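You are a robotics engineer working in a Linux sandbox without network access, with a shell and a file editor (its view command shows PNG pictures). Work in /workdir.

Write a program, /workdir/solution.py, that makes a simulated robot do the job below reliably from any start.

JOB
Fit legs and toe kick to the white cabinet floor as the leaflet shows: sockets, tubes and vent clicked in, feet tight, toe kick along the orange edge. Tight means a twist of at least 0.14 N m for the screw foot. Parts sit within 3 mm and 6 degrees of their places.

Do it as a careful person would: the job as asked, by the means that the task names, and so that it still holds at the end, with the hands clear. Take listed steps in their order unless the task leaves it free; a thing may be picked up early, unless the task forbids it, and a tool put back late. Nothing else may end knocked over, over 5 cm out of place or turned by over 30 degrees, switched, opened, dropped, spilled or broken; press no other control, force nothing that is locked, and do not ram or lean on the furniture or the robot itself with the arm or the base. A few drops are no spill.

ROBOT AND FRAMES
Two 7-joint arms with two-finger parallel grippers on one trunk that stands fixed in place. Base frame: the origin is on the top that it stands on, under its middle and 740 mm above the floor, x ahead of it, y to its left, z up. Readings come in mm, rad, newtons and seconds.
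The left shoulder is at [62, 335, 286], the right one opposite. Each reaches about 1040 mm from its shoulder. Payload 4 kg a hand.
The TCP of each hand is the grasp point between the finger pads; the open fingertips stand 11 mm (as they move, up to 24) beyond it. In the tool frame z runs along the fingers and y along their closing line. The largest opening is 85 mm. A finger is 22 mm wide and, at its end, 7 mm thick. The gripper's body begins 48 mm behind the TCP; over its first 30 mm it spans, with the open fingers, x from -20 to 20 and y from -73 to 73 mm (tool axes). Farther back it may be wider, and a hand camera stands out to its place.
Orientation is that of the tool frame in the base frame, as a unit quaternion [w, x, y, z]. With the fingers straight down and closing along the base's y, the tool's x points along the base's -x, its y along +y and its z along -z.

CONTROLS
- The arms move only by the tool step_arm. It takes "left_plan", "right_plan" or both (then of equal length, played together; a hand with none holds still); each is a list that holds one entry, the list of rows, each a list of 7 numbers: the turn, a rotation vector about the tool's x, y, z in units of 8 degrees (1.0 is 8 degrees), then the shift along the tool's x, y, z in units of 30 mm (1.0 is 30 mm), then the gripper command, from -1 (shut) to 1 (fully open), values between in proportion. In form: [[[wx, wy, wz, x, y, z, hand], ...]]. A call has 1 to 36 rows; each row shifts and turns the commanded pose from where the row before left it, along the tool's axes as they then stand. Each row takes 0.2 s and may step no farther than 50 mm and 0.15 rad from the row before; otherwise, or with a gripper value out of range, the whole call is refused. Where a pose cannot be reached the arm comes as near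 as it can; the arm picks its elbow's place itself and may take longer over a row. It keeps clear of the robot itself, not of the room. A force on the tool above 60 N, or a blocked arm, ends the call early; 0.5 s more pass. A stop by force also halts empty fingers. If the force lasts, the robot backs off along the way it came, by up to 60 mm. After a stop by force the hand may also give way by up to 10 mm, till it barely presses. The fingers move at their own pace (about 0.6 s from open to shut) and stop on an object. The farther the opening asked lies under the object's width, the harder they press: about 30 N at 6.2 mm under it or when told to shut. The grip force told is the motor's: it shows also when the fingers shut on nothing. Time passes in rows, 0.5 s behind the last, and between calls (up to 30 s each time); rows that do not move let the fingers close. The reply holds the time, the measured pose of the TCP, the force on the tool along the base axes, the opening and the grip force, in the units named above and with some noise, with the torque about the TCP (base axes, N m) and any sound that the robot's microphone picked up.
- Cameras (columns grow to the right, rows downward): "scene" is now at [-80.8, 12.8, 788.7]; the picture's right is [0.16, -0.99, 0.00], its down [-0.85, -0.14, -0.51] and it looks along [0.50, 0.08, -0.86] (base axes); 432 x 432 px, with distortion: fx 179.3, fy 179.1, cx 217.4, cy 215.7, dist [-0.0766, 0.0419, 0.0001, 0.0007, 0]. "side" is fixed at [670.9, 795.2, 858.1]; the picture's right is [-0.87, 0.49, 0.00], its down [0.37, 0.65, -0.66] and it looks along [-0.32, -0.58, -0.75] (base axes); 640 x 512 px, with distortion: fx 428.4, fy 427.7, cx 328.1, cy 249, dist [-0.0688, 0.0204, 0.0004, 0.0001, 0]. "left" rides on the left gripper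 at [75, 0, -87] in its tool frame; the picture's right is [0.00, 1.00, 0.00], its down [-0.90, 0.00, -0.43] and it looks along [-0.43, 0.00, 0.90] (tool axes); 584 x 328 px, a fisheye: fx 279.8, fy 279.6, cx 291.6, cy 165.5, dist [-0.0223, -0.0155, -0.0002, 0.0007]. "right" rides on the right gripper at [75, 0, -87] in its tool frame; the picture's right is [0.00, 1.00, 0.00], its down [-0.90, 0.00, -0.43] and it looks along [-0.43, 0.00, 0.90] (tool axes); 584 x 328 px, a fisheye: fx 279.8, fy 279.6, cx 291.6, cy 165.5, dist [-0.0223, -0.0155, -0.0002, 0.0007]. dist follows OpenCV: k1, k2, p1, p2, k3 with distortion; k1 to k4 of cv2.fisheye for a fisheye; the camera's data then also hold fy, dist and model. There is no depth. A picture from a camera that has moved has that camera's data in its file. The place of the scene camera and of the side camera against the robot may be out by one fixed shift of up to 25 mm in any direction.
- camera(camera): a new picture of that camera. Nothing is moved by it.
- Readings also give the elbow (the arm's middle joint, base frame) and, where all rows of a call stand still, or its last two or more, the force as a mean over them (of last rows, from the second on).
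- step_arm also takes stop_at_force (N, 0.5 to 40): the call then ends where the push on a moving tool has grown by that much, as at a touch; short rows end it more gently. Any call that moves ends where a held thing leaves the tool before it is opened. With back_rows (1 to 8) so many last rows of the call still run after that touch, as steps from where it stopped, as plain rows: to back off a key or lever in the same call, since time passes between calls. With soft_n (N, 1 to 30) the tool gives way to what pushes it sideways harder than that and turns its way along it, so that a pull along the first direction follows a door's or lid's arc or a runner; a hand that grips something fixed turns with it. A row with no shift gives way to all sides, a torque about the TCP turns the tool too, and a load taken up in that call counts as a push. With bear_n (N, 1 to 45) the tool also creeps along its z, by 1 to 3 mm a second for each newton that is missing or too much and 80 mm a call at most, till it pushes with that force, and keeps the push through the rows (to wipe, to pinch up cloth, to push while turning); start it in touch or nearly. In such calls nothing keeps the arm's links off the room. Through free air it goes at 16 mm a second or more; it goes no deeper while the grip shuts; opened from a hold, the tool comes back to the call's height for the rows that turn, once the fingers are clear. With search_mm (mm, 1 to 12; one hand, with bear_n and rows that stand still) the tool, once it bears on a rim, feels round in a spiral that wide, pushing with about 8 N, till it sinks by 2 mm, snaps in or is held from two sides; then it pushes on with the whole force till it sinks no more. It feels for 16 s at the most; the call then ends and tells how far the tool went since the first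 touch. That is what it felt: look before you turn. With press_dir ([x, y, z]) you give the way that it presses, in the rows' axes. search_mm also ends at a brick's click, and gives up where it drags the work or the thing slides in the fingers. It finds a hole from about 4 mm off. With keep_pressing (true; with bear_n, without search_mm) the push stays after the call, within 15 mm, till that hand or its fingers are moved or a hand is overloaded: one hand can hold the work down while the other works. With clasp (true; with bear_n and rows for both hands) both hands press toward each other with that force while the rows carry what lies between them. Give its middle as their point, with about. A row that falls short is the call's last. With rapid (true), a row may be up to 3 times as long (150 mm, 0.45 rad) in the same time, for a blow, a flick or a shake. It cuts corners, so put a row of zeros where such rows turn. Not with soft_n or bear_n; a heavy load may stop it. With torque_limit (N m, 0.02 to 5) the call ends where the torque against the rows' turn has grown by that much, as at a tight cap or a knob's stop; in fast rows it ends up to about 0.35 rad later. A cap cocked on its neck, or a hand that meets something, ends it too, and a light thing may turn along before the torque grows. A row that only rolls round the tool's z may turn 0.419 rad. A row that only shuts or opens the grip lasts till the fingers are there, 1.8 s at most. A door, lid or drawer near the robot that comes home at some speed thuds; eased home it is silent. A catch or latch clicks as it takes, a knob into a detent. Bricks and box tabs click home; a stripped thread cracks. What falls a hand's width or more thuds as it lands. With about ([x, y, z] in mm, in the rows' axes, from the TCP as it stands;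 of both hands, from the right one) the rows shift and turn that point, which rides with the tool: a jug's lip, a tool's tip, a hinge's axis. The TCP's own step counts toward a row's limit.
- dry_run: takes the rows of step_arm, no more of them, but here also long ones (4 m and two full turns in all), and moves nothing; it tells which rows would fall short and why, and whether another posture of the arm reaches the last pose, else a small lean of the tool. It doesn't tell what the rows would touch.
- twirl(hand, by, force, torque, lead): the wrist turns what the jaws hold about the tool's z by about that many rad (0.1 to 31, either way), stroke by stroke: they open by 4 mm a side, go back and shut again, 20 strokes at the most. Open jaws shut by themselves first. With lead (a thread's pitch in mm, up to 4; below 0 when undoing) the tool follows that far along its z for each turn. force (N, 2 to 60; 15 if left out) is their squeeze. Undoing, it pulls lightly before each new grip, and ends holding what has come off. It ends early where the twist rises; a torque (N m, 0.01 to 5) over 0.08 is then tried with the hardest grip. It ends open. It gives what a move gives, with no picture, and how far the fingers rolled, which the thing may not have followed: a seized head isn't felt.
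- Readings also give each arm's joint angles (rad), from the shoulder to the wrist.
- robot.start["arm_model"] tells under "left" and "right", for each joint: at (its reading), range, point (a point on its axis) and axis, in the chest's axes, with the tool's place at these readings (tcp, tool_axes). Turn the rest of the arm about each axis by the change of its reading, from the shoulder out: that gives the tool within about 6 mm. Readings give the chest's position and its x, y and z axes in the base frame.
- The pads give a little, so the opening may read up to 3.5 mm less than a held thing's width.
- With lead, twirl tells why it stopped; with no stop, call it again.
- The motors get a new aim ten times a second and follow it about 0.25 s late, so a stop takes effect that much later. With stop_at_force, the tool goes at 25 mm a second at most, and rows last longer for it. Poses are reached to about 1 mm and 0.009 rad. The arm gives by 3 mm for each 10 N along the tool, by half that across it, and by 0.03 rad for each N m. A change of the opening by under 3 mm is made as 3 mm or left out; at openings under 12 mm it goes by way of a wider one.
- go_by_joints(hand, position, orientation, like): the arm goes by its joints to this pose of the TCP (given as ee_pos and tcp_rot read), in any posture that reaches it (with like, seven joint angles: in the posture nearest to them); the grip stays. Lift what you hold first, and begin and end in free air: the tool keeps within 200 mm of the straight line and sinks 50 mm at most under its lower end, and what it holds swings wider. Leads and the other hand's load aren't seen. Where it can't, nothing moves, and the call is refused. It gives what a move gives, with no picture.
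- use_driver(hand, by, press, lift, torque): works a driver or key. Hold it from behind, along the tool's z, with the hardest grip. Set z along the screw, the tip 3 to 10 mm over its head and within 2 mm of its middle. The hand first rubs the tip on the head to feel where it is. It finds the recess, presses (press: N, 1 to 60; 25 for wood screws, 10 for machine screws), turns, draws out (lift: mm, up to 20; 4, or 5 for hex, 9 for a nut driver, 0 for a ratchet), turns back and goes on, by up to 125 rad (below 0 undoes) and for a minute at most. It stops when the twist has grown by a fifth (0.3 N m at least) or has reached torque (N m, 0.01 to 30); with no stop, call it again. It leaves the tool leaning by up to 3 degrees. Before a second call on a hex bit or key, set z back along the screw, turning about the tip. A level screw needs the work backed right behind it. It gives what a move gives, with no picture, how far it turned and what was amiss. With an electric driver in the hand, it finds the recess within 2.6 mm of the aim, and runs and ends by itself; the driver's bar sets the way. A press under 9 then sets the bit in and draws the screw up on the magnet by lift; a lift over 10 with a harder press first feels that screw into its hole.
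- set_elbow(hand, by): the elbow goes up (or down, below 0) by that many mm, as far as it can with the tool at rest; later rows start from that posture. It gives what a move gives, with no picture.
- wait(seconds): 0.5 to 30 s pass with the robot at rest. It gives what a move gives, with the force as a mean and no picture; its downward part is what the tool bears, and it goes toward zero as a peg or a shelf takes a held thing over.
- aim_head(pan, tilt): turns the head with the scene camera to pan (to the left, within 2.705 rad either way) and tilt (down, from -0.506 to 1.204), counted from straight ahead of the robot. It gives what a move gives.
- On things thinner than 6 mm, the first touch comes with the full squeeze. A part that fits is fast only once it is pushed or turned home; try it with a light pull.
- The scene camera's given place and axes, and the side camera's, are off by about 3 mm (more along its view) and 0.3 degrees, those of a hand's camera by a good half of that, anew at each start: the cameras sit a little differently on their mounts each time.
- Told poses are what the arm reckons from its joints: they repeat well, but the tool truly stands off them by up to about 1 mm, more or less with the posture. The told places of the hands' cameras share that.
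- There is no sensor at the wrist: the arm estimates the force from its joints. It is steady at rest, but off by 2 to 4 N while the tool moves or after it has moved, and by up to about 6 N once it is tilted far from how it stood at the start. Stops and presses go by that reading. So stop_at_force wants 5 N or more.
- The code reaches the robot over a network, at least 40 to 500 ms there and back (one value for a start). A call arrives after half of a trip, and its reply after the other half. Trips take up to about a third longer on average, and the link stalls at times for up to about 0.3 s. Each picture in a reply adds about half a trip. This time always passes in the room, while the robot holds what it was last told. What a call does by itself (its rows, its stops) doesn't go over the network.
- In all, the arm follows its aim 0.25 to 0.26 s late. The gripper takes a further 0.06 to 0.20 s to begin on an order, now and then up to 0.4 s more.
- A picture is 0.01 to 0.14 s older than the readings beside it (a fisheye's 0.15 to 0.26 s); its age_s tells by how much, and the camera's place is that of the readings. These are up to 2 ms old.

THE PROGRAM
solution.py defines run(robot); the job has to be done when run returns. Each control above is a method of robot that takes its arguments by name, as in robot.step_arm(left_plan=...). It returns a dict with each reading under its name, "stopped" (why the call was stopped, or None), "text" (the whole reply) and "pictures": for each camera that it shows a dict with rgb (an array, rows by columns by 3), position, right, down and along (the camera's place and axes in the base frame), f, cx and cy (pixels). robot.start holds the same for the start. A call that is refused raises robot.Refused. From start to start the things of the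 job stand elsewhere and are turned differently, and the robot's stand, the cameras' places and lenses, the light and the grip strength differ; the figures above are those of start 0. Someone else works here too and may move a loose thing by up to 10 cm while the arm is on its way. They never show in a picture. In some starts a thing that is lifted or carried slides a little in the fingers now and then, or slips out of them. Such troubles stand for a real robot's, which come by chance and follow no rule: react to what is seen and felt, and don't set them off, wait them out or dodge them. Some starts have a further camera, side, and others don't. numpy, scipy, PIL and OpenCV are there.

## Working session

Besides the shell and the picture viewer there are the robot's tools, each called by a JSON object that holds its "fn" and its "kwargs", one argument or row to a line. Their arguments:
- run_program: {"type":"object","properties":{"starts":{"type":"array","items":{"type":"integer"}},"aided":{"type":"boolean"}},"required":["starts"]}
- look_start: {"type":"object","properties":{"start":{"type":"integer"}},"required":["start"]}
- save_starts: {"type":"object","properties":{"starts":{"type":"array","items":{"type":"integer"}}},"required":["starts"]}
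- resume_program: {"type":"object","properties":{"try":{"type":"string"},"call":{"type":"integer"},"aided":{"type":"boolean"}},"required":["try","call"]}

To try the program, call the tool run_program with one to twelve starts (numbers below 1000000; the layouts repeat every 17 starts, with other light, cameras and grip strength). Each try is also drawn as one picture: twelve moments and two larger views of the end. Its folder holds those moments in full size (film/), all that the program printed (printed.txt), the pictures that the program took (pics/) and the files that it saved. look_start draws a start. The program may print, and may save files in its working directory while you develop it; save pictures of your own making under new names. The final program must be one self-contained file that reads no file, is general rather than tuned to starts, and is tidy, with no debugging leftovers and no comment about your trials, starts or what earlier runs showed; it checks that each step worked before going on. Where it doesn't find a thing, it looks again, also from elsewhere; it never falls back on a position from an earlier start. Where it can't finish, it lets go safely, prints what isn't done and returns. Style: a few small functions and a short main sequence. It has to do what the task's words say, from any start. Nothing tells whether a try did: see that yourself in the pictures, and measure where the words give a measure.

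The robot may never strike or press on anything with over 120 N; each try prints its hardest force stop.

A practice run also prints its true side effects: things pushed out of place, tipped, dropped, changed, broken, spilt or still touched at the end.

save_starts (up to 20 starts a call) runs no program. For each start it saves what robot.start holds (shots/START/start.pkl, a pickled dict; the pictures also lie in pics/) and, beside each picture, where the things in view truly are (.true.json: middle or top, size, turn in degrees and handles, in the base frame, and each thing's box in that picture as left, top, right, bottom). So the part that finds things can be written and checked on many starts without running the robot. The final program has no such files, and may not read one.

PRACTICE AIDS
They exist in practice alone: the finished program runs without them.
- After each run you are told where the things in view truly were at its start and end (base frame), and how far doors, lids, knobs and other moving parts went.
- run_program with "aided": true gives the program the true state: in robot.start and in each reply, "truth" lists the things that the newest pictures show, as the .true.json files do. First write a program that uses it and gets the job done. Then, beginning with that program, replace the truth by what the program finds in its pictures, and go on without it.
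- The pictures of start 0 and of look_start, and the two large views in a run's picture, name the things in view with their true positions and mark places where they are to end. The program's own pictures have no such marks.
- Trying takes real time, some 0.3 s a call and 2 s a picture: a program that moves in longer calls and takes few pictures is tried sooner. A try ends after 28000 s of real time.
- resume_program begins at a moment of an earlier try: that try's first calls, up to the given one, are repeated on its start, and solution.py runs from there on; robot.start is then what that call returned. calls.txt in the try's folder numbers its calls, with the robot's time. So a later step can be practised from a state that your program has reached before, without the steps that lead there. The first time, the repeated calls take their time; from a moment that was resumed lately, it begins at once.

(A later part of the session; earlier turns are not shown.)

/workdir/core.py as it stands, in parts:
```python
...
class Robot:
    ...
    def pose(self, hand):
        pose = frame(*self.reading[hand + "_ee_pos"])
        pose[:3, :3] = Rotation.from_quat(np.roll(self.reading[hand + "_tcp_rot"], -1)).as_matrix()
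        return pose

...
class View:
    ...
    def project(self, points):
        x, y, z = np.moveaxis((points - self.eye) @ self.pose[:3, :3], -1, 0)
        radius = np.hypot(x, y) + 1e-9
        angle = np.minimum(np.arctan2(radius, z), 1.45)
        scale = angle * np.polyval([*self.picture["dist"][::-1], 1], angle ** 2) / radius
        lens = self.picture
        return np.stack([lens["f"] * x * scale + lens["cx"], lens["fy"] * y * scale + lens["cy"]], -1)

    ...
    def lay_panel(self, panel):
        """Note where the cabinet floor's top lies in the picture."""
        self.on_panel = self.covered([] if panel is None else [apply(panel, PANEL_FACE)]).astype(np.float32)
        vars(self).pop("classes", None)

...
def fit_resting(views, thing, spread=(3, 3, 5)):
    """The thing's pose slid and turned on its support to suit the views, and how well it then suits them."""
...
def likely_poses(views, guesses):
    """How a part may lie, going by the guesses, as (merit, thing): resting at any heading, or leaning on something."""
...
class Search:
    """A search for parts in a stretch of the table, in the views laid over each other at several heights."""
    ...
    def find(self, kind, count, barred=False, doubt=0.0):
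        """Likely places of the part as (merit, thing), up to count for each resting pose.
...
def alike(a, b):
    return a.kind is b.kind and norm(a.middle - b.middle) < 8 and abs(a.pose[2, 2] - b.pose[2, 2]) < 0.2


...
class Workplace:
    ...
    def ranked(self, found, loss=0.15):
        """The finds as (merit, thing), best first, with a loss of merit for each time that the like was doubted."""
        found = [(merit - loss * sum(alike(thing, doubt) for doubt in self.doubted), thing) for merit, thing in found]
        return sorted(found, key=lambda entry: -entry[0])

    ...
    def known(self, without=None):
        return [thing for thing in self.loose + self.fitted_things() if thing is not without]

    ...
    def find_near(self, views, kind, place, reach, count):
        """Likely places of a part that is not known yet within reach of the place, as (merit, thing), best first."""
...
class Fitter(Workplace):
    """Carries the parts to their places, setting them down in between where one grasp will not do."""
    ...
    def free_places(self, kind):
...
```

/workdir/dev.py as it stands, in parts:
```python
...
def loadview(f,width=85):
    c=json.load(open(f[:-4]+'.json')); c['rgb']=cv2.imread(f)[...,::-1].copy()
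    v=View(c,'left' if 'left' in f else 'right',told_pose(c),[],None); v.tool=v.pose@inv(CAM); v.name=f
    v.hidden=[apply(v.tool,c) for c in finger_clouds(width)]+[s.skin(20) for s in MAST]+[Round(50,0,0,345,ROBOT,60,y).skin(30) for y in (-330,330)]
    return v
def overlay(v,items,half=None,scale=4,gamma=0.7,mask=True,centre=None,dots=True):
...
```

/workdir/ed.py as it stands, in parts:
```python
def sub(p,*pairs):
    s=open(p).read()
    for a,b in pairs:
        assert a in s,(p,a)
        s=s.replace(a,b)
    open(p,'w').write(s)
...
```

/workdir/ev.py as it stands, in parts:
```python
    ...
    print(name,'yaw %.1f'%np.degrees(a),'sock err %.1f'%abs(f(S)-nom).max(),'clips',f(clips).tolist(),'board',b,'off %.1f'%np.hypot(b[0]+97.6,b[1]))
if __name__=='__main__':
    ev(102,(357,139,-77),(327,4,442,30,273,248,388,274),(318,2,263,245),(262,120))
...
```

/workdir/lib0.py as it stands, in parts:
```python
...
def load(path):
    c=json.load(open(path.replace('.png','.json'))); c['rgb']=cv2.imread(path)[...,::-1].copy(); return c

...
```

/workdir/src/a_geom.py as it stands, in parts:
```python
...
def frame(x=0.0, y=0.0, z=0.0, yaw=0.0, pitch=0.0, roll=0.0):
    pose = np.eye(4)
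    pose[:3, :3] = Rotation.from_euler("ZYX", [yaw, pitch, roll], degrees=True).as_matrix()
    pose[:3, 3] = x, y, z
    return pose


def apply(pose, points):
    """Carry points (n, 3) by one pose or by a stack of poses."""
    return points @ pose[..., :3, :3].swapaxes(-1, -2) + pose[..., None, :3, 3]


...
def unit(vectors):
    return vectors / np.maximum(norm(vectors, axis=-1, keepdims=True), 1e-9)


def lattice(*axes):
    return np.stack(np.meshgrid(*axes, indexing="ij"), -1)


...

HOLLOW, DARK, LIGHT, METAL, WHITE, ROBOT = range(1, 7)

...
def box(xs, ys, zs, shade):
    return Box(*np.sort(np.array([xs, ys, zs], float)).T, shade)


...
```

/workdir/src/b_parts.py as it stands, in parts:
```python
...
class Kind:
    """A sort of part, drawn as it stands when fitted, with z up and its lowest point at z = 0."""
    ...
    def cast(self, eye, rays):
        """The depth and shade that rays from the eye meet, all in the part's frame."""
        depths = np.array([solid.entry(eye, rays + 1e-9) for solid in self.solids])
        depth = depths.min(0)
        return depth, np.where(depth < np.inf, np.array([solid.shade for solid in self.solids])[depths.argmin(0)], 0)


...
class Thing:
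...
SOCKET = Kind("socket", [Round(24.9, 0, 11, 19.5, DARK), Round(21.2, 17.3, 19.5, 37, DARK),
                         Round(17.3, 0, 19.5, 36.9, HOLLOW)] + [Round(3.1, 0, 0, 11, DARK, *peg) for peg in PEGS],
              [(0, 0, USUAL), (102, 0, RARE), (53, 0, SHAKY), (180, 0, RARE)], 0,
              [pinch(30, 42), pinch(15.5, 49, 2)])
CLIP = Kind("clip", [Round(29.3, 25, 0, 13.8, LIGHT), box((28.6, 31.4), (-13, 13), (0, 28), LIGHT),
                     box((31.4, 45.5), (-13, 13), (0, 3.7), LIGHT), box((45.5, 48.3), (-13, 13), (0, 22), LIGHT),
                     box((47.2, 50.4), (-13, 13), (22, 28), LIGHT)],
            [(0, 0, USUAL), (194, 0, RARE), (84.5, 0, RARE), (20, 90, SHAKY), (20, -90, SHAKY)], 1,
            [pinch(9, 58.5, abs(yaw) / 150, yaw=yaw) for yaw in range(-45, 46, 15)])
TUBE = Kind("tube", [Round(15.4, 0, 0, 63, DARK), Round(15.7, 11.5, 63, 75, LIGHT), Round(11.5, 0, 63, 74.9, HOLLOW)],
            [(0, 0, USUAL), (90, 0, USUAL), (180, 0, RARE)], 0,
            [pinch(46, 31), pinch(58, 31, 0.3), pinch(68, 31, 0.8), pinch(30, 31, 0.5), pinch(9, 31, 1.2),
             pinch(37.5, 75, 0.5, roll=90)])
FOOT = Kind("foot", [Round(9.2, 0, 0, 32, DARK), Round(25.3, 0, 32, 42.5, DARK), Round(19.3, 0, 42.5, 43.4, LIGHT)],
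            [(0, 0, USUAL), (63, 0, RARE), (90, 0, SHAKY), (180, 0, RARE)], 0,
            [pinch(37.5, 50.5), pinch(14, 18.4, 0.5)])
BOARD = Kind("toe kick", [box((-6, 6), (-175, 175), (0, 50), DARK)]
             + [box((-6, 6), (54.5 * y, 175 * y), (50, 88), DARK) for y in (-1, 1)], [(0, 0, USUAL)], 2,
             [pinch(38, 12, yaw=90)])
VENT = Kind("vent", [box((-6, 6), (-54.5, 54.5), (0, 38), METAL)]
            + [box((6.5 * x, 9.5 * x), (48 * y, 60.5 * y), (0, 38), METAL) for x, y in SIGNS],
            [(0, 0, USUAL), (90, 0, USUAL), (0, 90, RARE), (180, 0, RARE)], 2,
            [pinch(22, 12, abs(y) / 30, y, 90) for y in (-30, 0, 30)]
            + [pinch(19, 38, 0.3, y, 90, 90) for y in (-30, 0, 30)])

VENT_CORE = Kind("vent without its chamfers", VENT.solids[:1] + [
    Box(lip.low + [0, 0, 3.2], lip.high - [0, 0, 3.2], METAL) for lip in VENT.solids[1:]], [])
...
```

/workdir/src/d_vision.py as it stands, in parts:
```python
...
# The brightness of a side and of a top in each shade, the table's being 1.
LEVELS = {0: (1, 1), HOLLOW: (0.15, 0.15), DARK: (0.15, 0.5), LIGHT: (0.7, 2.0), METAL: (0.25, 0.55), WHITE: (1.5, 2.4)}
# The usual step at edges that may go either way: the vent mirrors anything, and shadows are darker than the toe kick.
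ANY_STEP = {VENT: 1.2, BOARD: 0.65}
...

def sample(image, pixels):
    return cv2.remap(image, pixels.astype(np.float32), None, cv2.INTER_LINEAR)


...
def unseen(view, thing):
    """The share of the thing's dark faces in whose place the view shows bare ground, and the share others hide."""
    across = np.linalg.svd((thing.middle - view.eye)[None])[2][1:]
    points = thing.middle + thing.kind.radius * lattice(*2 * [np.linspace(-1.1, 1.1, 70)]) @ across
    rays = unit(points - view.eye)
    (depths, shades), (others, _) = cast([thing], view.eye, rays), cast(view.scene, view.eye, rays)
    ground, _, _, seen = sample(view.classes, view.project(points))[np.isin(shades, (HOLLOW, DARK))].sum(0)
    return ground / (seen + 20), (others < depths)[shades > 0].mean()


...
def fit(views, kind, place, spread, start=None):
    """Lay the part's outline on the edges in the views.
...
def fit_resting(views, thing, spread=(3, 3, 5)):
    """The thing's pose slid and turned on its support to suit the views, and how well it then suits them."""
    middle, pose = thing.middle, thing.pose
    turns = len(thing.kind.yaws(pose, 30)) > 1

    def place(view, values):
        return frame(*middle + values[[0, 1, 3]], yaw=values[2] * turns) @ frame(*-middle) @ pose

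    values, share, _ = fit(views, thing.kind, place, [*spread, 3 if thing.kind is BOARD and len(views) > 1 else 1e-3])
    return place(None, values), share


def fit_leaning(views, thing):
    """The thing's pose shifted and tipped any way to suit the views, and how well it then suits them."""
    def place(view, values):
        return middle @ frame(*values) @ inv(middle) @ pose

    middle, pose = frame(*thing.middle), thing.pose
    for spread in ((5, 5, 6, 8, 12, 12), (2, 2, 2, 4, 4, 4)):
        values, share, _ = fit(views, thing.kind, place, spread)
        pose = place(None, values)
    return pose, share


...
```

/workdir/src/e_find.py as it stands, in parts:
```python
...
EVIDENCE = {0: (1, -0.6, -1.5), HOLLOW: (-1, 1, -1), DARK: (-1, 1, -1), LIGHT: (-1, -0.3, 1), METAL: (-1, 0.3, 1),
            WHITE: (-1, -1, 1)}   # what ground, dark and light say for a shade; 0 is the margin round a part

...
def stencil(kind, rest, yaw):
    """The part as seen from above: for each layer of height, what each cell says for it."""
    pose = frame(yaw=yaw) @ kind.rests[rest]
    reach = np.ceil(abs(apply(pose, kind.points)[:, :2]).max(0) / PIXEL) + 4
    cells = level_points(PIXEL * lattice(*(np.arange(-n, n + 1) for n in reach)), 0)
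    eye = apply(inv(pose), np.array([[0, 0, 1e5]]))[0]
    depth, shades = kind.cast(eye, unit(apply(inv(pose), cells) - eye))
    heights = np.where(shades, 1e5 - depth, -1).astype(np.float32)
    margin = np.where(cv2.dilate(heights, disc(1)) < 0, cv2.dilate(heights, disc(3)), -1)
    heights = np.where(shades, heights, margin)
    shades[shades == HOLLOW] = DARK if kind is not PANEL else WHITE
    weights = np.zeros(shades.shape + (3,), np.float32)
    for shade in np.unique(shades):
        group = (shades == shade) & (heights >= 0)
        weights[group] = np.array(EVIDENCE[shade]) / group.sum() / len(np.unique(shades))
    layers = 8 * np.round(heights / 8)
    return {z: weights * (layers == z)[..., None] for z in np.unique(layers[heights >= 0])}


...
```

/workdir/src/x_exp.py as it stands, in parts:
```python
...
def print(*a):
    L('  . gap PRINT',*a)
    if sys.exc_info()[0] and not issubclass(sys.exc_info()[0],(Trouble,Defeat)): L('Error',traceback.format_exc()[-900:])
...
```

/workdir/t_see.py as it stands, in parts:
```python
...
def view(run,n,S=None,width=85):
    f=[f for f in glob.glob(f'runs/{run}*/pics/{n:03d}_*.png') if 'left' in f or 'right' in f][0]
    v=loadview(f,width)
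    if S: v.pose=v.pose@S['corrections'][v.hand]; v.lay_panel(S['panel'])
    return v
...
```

View /workdir/v/a.png

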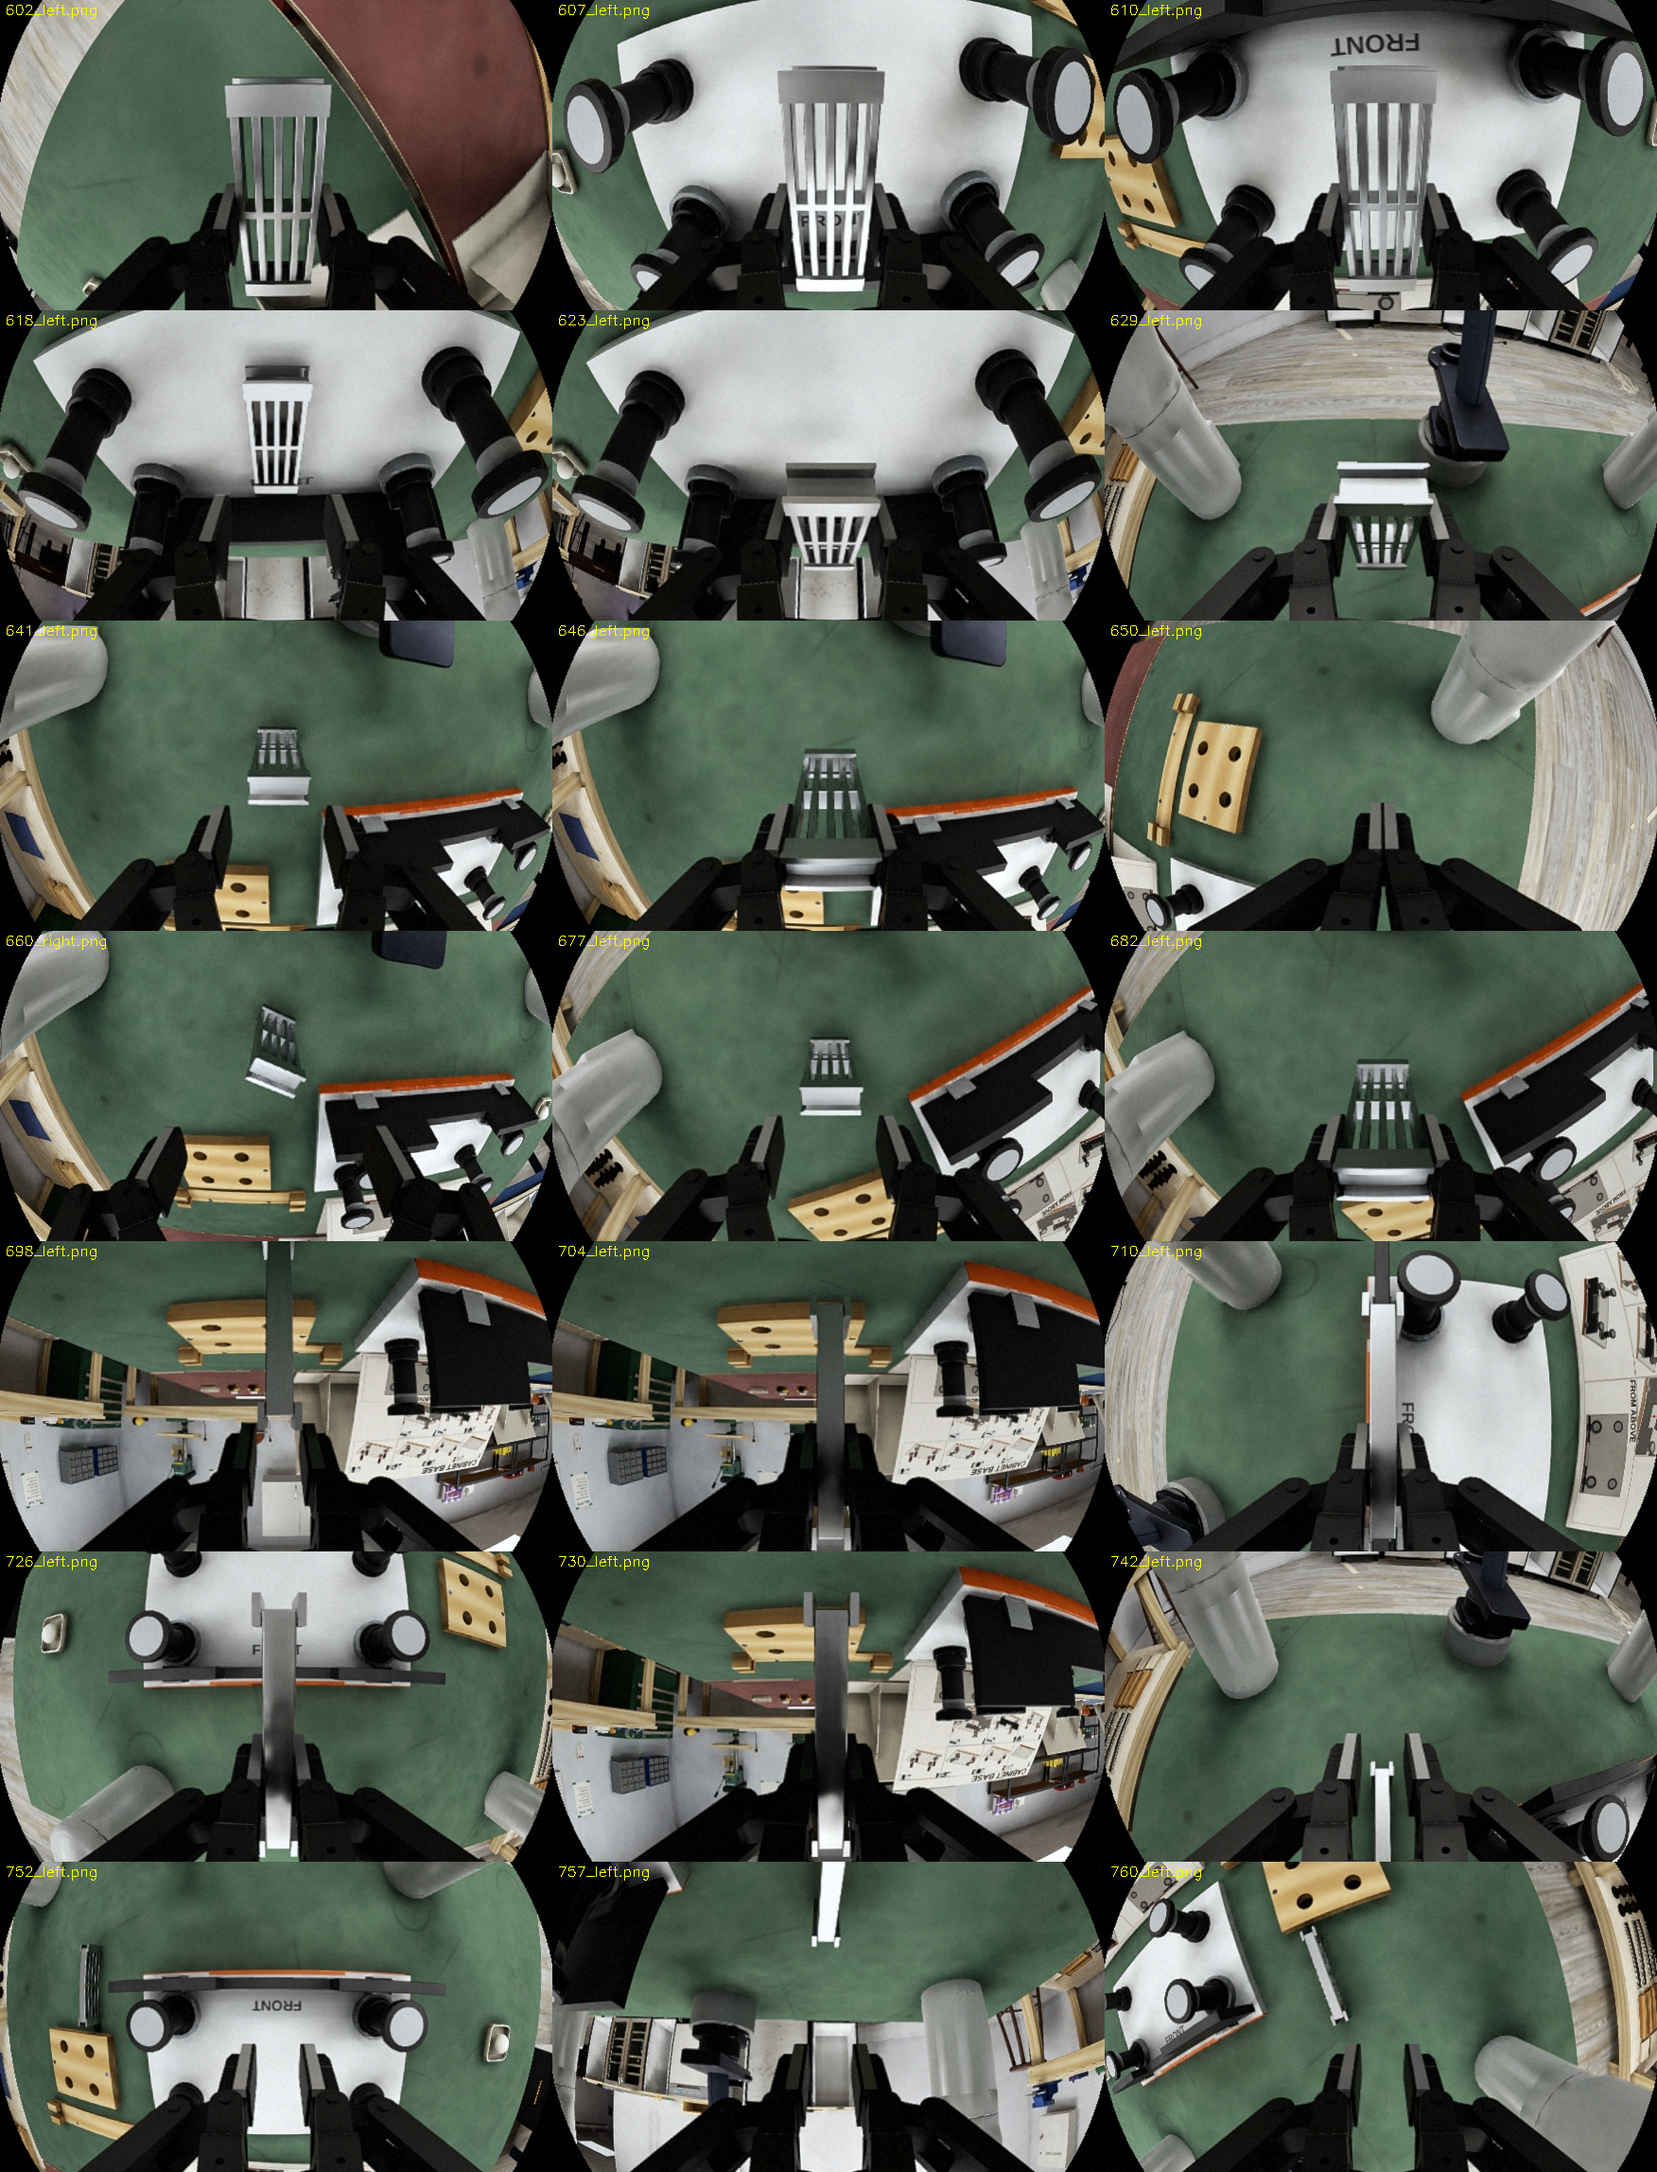

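```bash
cd /workdir && cat > sheet.py <<'E'
import cv2,numpy as np
def grid(tiles,path,cols):
    h,w=max(t.shape[0] for t in tiles),max(t.shape[1] for t in tiles)
    tiles=[cv2.copyMakeBorder(t,0,h-t.shape[0],0,w-t.shape[1],0) for t in tiles]
    while len(tiles)%cols: tiles.append(0*tiles[0])
    cv2.imwrite(path,np.vstack([np.hstack(tiles[i:i+cols]) for i in range(0,len(tiles),cols)]))
E
cat > t_sl.py <<'E'
from dev import *
def lv(run,n,w=85): return loadview([f for f in glob.glob(f'runs/{run}/pics/{n:03d}_*.png') if 'left' in f or 'right' in f][0],w)
if __name__=='__main__':
    out=[]
    for run,n in (('035_start205',489),('035_start205',476),('035_start204',597)):
        v=lv(run,n,48); c=v.tool[:3,3]
        F=Search([v],None,c[:2]-150,c[:2]+150).find(VENT,1,False,None); t=[t for m,t in F if abs(t.pose[2,2])<.5][0]
        t.pose,s=fit_resting([v],t,(1.5,1.5,1.5)); print(F[0][0],s,t.middle)
        x=6*np.sign(t.pose[2,0]); P=lattice([x],np.arange(-64,64,.125),np.arange(-4,42,.125))[0]
        im=cv2.remap(v.picture['rgb'],v.project(apply(t.pose,P)).astype(np.float32),None,cv2.INTER_CUBIC).transpose(1,0,2)[...,::-1].copy()
        for y in range(-60,61,10): cv2.line(im,((y+64)*8,0),((y+64)*8,14),(0,0,255))
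        for z in range(0,40,5): cv2.line(im,(0,(z+4)*8),(14,(z+4)*8),(0,0,255))
        g=im[...,1].astype(float); pz=g[:,np.r_[200:400,620:820]].mean(1); py=g[60:300].mean(0)
        def cr(p,o):
            m=(np.percentile(p,95)+np.percentile(p,10))/2; return np.flatnonzero(np.diff(1*(p>m)))/8+o
        print(cr(pz,-4),cr(py,-64)); out.append(im)
    grid(out,'v/a.png',1)
E
python3 t_sl.py
```

```text
1.4782798931162846 0.8172043010752689 [411.92 345.88   9.5 ]
[ 0.12  4.38  8.62 12.88 17.   21.25 25.12 29.38 33.5  38.  ] [-61.12 -48.62  -2.     2.12  48.12  60.25]
1.5013535842983001 0.6862745098039216 [431.51 292.87   9.5 ]
[-0.12  4.38  8.5  12.62 17.   21.12 25.25 29.5  33.75 38.  ] [-63.12 -50.75  -0.38   4.    47.12  59.88]
1.6525289642978722 0.8169014084507042 [667.47 552.38   9.5 ]
[ 0.25  4.12  8.62 12.62 16.88 21.   25.38 29.38 33.75 37.88] [-60.25 -47.88  -2.88   0.88  50.12  62.38]
```

View /workdir/v/a.png

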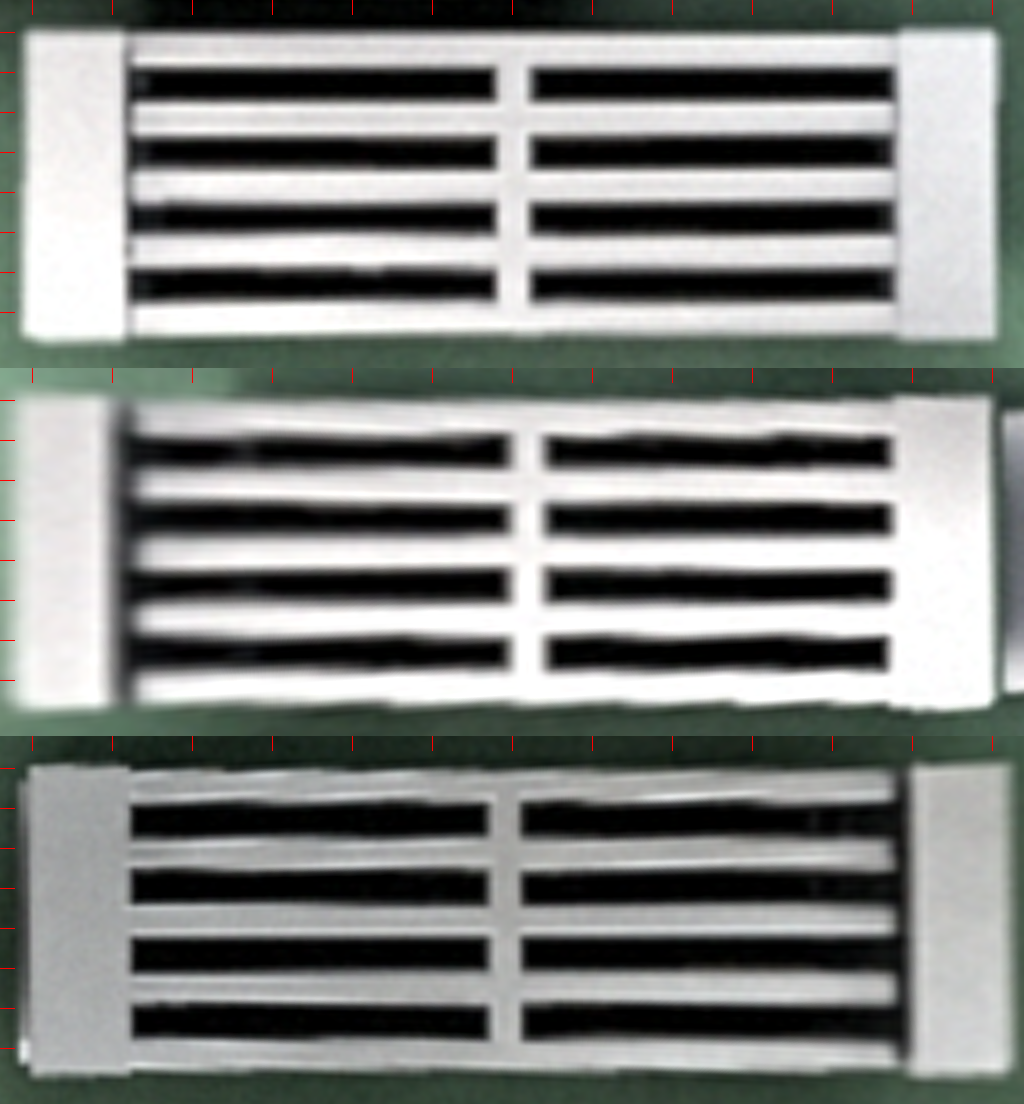

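```bash
cd /workdir && ls shots | head -3 && cat > t_fv.py <<'E'
from t_sl import *
import time
class C: pass
def world(panel,vs):
    c=C(); c.start=pickle.load(open('shots/1/start.pkl','rb')); W=Fitter(c); W.panel=panel; W.clutter[:]=0; W.leaflet[:]=0
    for k in (SOCKET,CLIP,TUBE,FOOT,BOARD): W.fitted+=[(k,p) for p in W.free_places(k)]
    for v in vs: v.lay_panel(W.panel)
    return W
def show(R): return ' '.join('%.2f(%.1f,%.1f,%.0f y%.0f u%.1f,%.1f)'%(m,*t.middle,np.degrees(np.arctan2(t.pose[1,1],t.pose[0,1]))%180,t.pose[2,2],t.pose[2,0]) for m,t in R)
if __name__=='__main__':
    ims=[]; run='035_start205'
    for far,ns in (((566,570),(576,579,582)),((618,621),(627,631,634)),((656,659),(666,669,672)),((694,697),(704,707,710)),((730,733),(741,746,750))):
        fv=[lv(run,n,0 if n<600 else 22) for n in far]; vs=[lv(run,n) for n in ns]; W=world(frame(273.5,171,0,1),vs+fv)
        t=time.time(); F=W.find_near(fv,VENT,np.array([230,170,0.]),200,4); print('far',show(F[:4]))
        G=[t for m,t in F if norm(t.middle-F[0][1].middle)<40][:2]
        for v in vs: v.scene=W.known()
        N=W.find_near(vs,VENT,G[0].middle,35,1); print('  near',show(N))
        R=W.ranked(likely_poses(vs,G+[t for _,t in N]),0.04); print('  best',show(R[:3]),'| other',show([r for r in R if not alike(r[1],R[0][1])][:2]),'%.0fs'%(time.time()-t))
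        ims+=[cv2.resize(overlay(v,[(globals().get('looks',lambda *a:VENT)(R[0][1]),R[0][1].pose)]),(330,330)) for v in vs]
    grid(ims,'v/a.png',6)
E
python3 t_fv.py
```

```text
0
1
10
far 0.68(221.9,112.3,79 y101 u0.0,0.0) 0.54(172.2,351.5,19 y96 u1.0,0.0) 0.46(195.4,82.9,28 y124 u0.0,-1.0) 0.44(172.2,351.4,19 y96 u-1.0,-0.0)
  near 0.69(241.3,96.3,37 y80 u1.0,0.0) 0.59(241.3,96.3,37 y80 u-1.0,-0.0) 0.55(231.2,84.1,27 y71 u0.0,-1.0) 0.30(235.0,86.6,79 y104 u0.0,0.0)
  best 0.50(239.4,96.0,37 y83 u-1.0,-0.0) 0.50(239.4,95.9,37 y83 u1.0,0.0) 0.50(239.6,96.0,37 y83 u1.0,0.0) | other 0.50(239.4,95.9,37 y83 u1.0,0.0) 0.50(239.6,96.0,37 y83 u1.0,0.0) 17s
far 0.96(258.9,134.1,78 y84 u0.0,0.0) 0.76(261.6,156.4,27 y83 u0.0,-1.0) 0.55(154.8,339.6,19 y91 u1.0,0.0) 0.54(254.5,166.4,78 y16 u0.0,0.0)
  near 0.53(273.2,129.9,37 y90 u1.0,0.0) 0.42(273.2,129.9,37 y90 u-1.0,-0.0) 0.38(273.7,156.6,28 y75 u0.0,-1.0) 0.25(231.5,153.1,78 y171 u0.0,0.0)
  best 0.50(261.3,130.1,37 y80 u1.0,0.0) 0.50(261.3,130.0,37 y80 u-1.0,-0.0) 0.46(265.3,128.3,37 y84 u1.0,0.0) | other 0.50(261.3,130.0,37 y80 u-1.0,-0.0) 0.46(265.3,128.3,37 y84 u-1.0,-0.0) 19s
far 1.00(267.7,141.6,78 y76 u0.0,0.0) 0.59(338.2,8.3,28 y105 u0.0,-1.0) 0.51(256.8,157.6,28 y68 u0.0,-1.0) 0.48(151.5,30.9,19 y90 u1.0,0.0)
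  near 0.56(276.2,128.5,37 y92 u1.0,0.0) 0.46(276.1,128.5,37 y92 u-1.0,-0.0) 0.36(273.7,156.7,28 y75 u0.0,-1.0)
  best 0.44(271.4,141.8,81 y174 u-0.0,-0.2) 0.43(271.3,141.8,81 y174 u0.0,0.2) 0.42(262.3,124.9,37 y82 u1.0,0.0) | other 0.42(262.3,124.9,37 y82 u1.0,0.0) 0.41(272.0,126.0,37 y91 u1.0,0.0) 14s
far 1.00(268.3,138.8,78 y74 u0.0,0.0) 0.61(337.8,8.0,28 y104 u0.0,-1.0) 0.54(257.0,157.9,28 y67 u0.0,-1.0) 0.52(247.1,70.0,37 y65 u1.0,0.0)
  near 0.54(274.7,126.7,37 y90 u1.0,0.0) 0.51(269.6,143.3,28 y74 u0.0,-1.0) 0.43(274.7,126.9,37 y90 u-1.0,-0.0) 0.20(288.4,119.3,78 y75 u0.0,0.0)
  best 0.53(259.0,124.4,37 y74 u1.0,0.0) 0.53(259.1,124.4,37 y74 u-1.0,-0.0) 0.49(259.1,124.2,34 y77 u-1.0,0.1) | other 0.53(259.1,124.4,37 y74 u-1.0,-0.0) 0.49(259.1,124.2,34 y77 u-1.0,0.1) 16s
far 0.59(252.7,150.7,37 y65 u1.0,0.0) 0.59(204.2,-23.0,9 y174 u0.0,-1.0) 0.58(276.9,141.3,37 y85 u1.0,0.0) 0.58(303.0,318.9,28 y137 u0.0,-1.0)
  near 0.49(250.3,176.1,37 y69 u1.0,0.0) 0.45(273.3,153.5,27 y79 u0.0,-1.0) 0.40(251.3,175.8,37 y70 u-1.0,-0.0)
  best 0.45(263.1,146.4,31 y74 u1.0,0.2) 0.45(266.0,140.9,37 y74 u1.0,0.0) 0.44(268.2,146.2,31 y74 u1.0,0.1) | other 0.45(266.0,140.9,37 y74 u1.0,0.0) 0.42(272.1,142.5,37 y72 u1.0,0.0) 13s
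```

View /workdir/v/a.png

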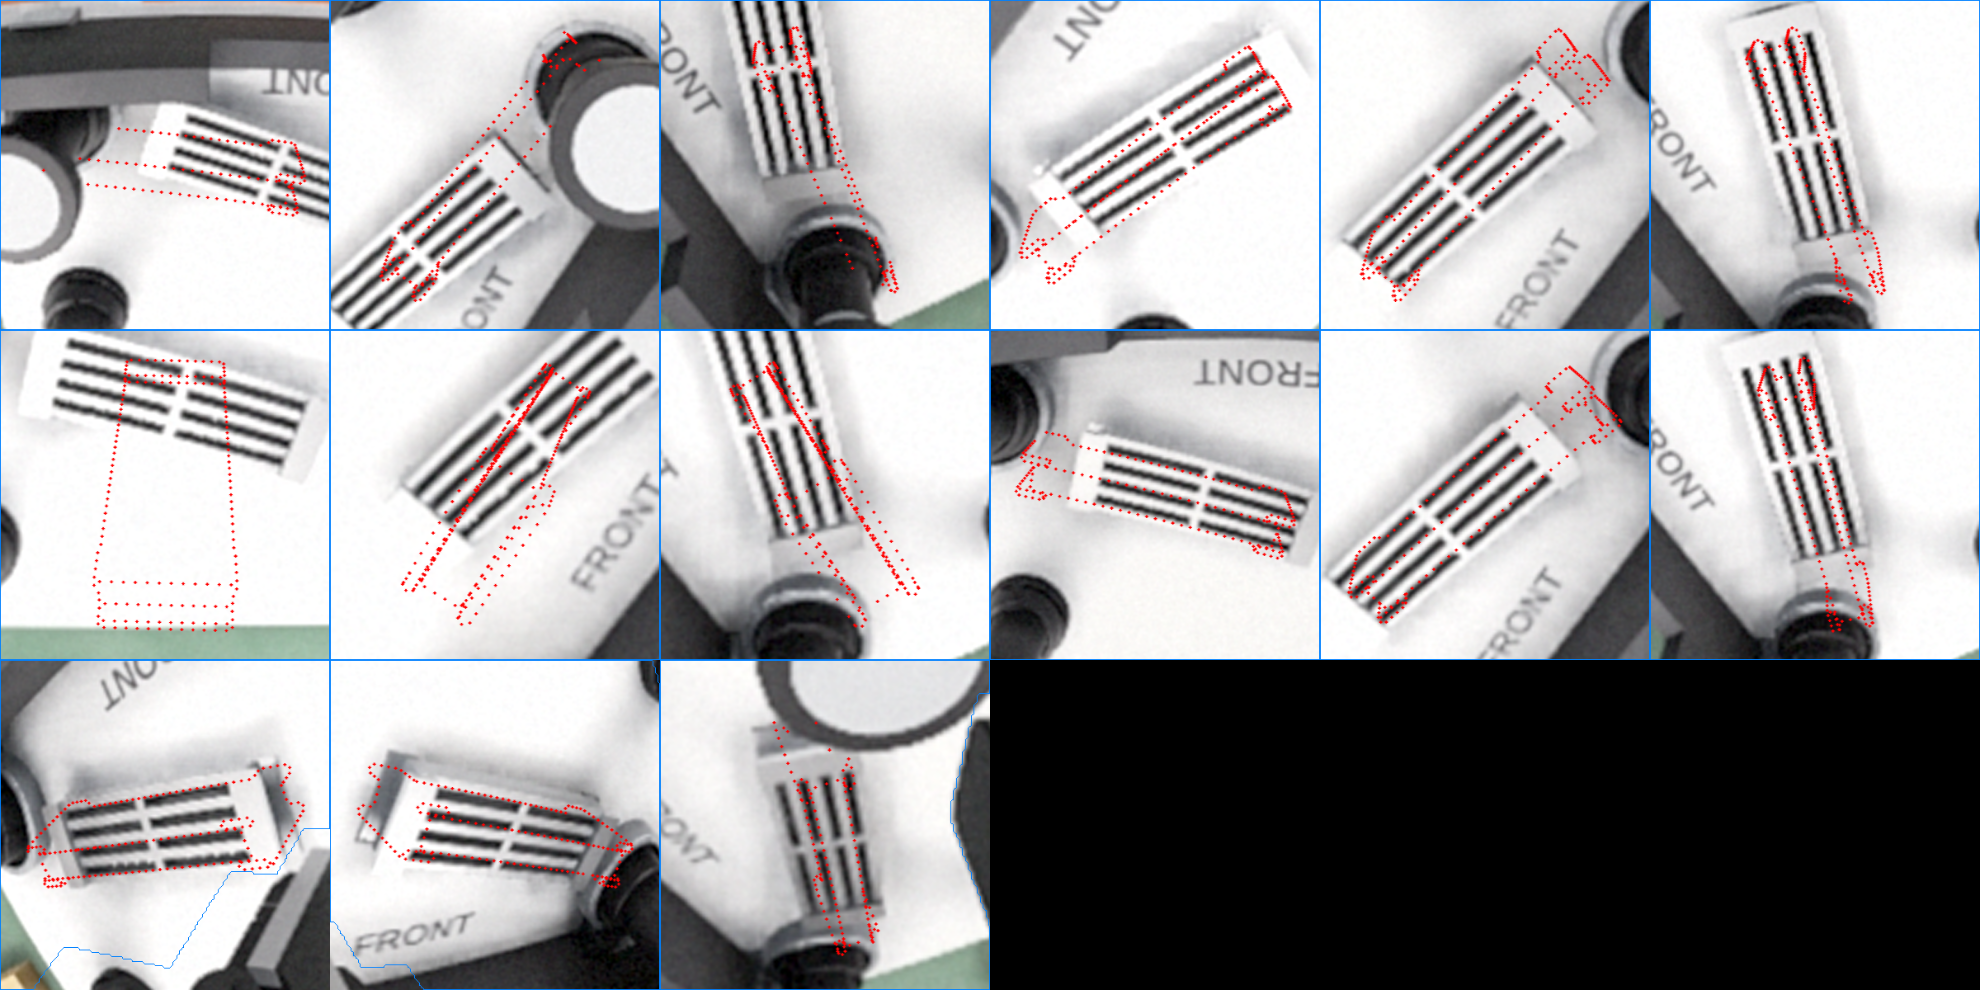

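```bash
cd /workdir && cp -r src src_v1 && python3 - <<'E'
from ed import *
sub('src/a_geom.py',('HOLLOW, DARK, LIGHT, METAL, WHITE, ROBOT = range(1, 7)','HOLLOW, DARK, LIGHT, METAL, SHINY, WHITE, ROBOT = range(1, 8)'))
sub('src/b_parts.py',('''VENT_CORE = Kind(''','''FLAT_VENT = Kind("vent as it looks when it lies flat", [solid._replace(shade=SHINY) for solid in VENT.solids] + [
    box((-6.01, 6.01), (2 * y, 48 * y), (4.22 * i, 4.22 * (i + 1)), HOLLOW) for y in (-1, 1) for i in (1, 3, 5, 7)], [])
VENT_CORE = Kind('''))
sub('src/d_vision.py',('''METAL: (0.25, 0.55), WHITE: (1.5, 2.4)}''','''METAL: (0.25, 0.55),
          SHINY: (0.7, 2.0), WHITE: (1.5, 2.4)}'''),
('''def sample(image, pixels):''','''def look_of(kind, pose):
    """The drawing to go by for a part that rests in this pose."""
    return FLAT_VENT if kind is VENT and abs(pose[2, 0]) > 0.8 else kind


def sample(image, pixels):'''),
('''    rays = unit(points - view.eye)
    (depths, shades), (others, _) = cast([thing], view.eye, rays), cast(view.scene, view.eye, rays)''',
'''    rays, drawing = unit(points - view.eye), Thing(look_of(thing.kind, thing.pose), thing.pose)
    (depths, shades), (others, _) = cast([drawing], view.eye, rays), cast(view.scene, view.eye, rays)'''),
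('''    values, share, _ = fit(views, thing.kind, place, [*spread, 3 if thing.kind is BOARD and len(views) > 1 else 1e-3])
''','''    height = 3 if thing.kind is BOARD and len(views) > 1 else 1e-3
    values, share, _ = fit(views, look_of(thing.kind, pose), place, [*spread, height])
'''),
('''        values, share, _ = fit(views, thing.kind, place, spread)
        pose''','''        values, share, _ = fit(views, look_of(thing.kind, pose), place, spread)
        pose'''))
sub('src/e_find.py',('''            WHITE: (-1, -1, 1)}   # what ground, dark and light say for a shade; 0 is the margin round a part''','''            SHINY: (0, -1, 1), WHITE: (-1, -1, 1)}      # what ground, dark and light say for a shade; 0 is the margin'''),
('''    depth, shades = kind.cast(eye, unit(apply(inv(pose), cells) - eye))''','''    depth, shades = look_of(kind, pose).cast(eye, unit(apply(inv(pose), cells) - eye))'''))
E
sed -i "s/globals().get('looks',lambda \*a:VENT)(R\[0\]\[1\])/look_of(VENT,R[0][1].pose)/" t_fv.py; python3 t_fv.py
```

```text
far 0.68(221.9,112.3,79 y101 u0.0,0.0) 0.54(172.2,351.5,19 y96 u1.0,0.0) 0.44(172.2,351.4,19 y96 u-1.0,-0.0) 0.43(174.6,-16.5,19 y82 u1.0,0.0)
  near 0.69(241.3,96.3,37 y80 u1.0,0.0) 0.59(241.3,96.3,37 y80 u-1.0,-0.0) 0.30(235.0,86.6,79 y104 u0.0,0.0)
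  best 0.50(239.4,96.0,37 y83 u-1.0,-0.0) 0.50(239.4,95.9,37 y83 u1.0,0.0) 0.50(239.6,96.0,37 y83 u1.0,0.0) | other 0.50(239.4,95.9,37 y83 u1.0,0.0) 0.50(239.6,96.0,37 y83 u1.0,0.0) 17s
far 0.96(258.9,134.1,78 y84 u0.0,0.0) 0.65(256.8,157.3,28 y74 u0.0,-1.0) 0.55(154.8,339.6,19 y91 u1.0,0.0) 0.54(254.5,166.4,78 y16 u0.0,0.0)
  near 0.53(273.2,129.9,37 y90 u1.0,0.0) 0.42(273.2,129.9,37 y90 u-1.0,-0.0) 0.41(272.9,153.4,28 y74 u0.0,-1.0) 0.25(231.5,153.1,78 y171 u0.0,0.0)
  best 0.50(261.3,130.1,37 y80 u1.0,0.0) 0.50(261.3,130.0,37 y80 u-1.0,-0.0) 0.46(265.3,128.3,37 y84 u1.0,0.0) | other 0.50(261.3,130.0,37 y80 u-1.0,-0.0) 0.46(265.3,128.3,37 y84 u-1.0,-0.0) 22s
far 1.00(267.7,141.6,78 y76 u0.0,0.0) 0.49(267.8,153.8,28 y81 u0.0,-1.0) 0.48(151.5,30.9,19 y90 u1.0,0.0) 0.44(312.2,221.5,79 y169 u0.0,0.0)
  near 0.56(276.2,128.5,37 y92 u1.0,0.0) 0.46(276.1,128.5,37 y92 u-1.0,-0.0) 0.41(273.6,155.3,28 y74 u0.0,-1.0)
  best 0.44(271.4,141.8,81 y174 u-0.0,-0.2) 0.43(271.3,141.8,81 y174 u0.0,0.2) 0.42(262.3,124.9,37 y82 u1.0,0.0) | other 0.42(262.3,124.9,37 y82 u1.0,0.0) 0.41(272.0,126.0,37 y91 u1.0,0.0) 17s
far 1.00(268.3,138.8,78 y74 u0.0,0.0) 0.52(247.1,70.0,37 y65 u1.0,0.0) 0.52(150.9,30.3,19 y90 u1.0,0.0) 0.50(267.9,154.3,28 y81 u0.0,-1.0)
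  near 0.54(274.7,126.7,37 y90 u1.0,0.0) 0.43(274.7,126.9,37 y90 u-1.0,-0.0) 0.39(273.5,155.2,28 y74 u0.0,-1.0) 0.20(288.4,119.3,78 y75 u0.0,0.0)
  best 0.53(259.0,124.4,37 y74 u1.0,0.0) 0.53(259.1,124.4,37 y74 u-1.0,-0.0) 0.49(259.1,124.2,34 y77 u-1.0,0.1) | other 0.53(259.1,124.4,37 y74 u-1.0,-0.0) 0.49(259.1,124.2,34 y77 u-1.0,0.1) 20s
far 0.69(272.3,143.5,28 y74 u0.0,-1.0) 0.59(252.7,150.7,37 y65 u1.0,0.0) 0.58(276.9,141.3,37 y85 u1.0,0.0) 0.51(152.9,335.4,19 y92 u1.0,0.0)
  near 0.52(294.7,163.7,37 y66 u1.0,0.0) 0.42(294.7,163.8,37 y66 u-1.0,-0.0)
  best 0.45(263.1,146.4,31 y74 u1.0,0.2) 0.39(261.2,152.7,37 y70 u1.0,0.0) 0.38(259.3,152.9,37 y69 u1.0,0.0) | other 0.39(261.2,152.7,37 y70 u1.0,0.0) 0.38(259.3,152.9,37 y69 u1.0,0.0) 16s
```

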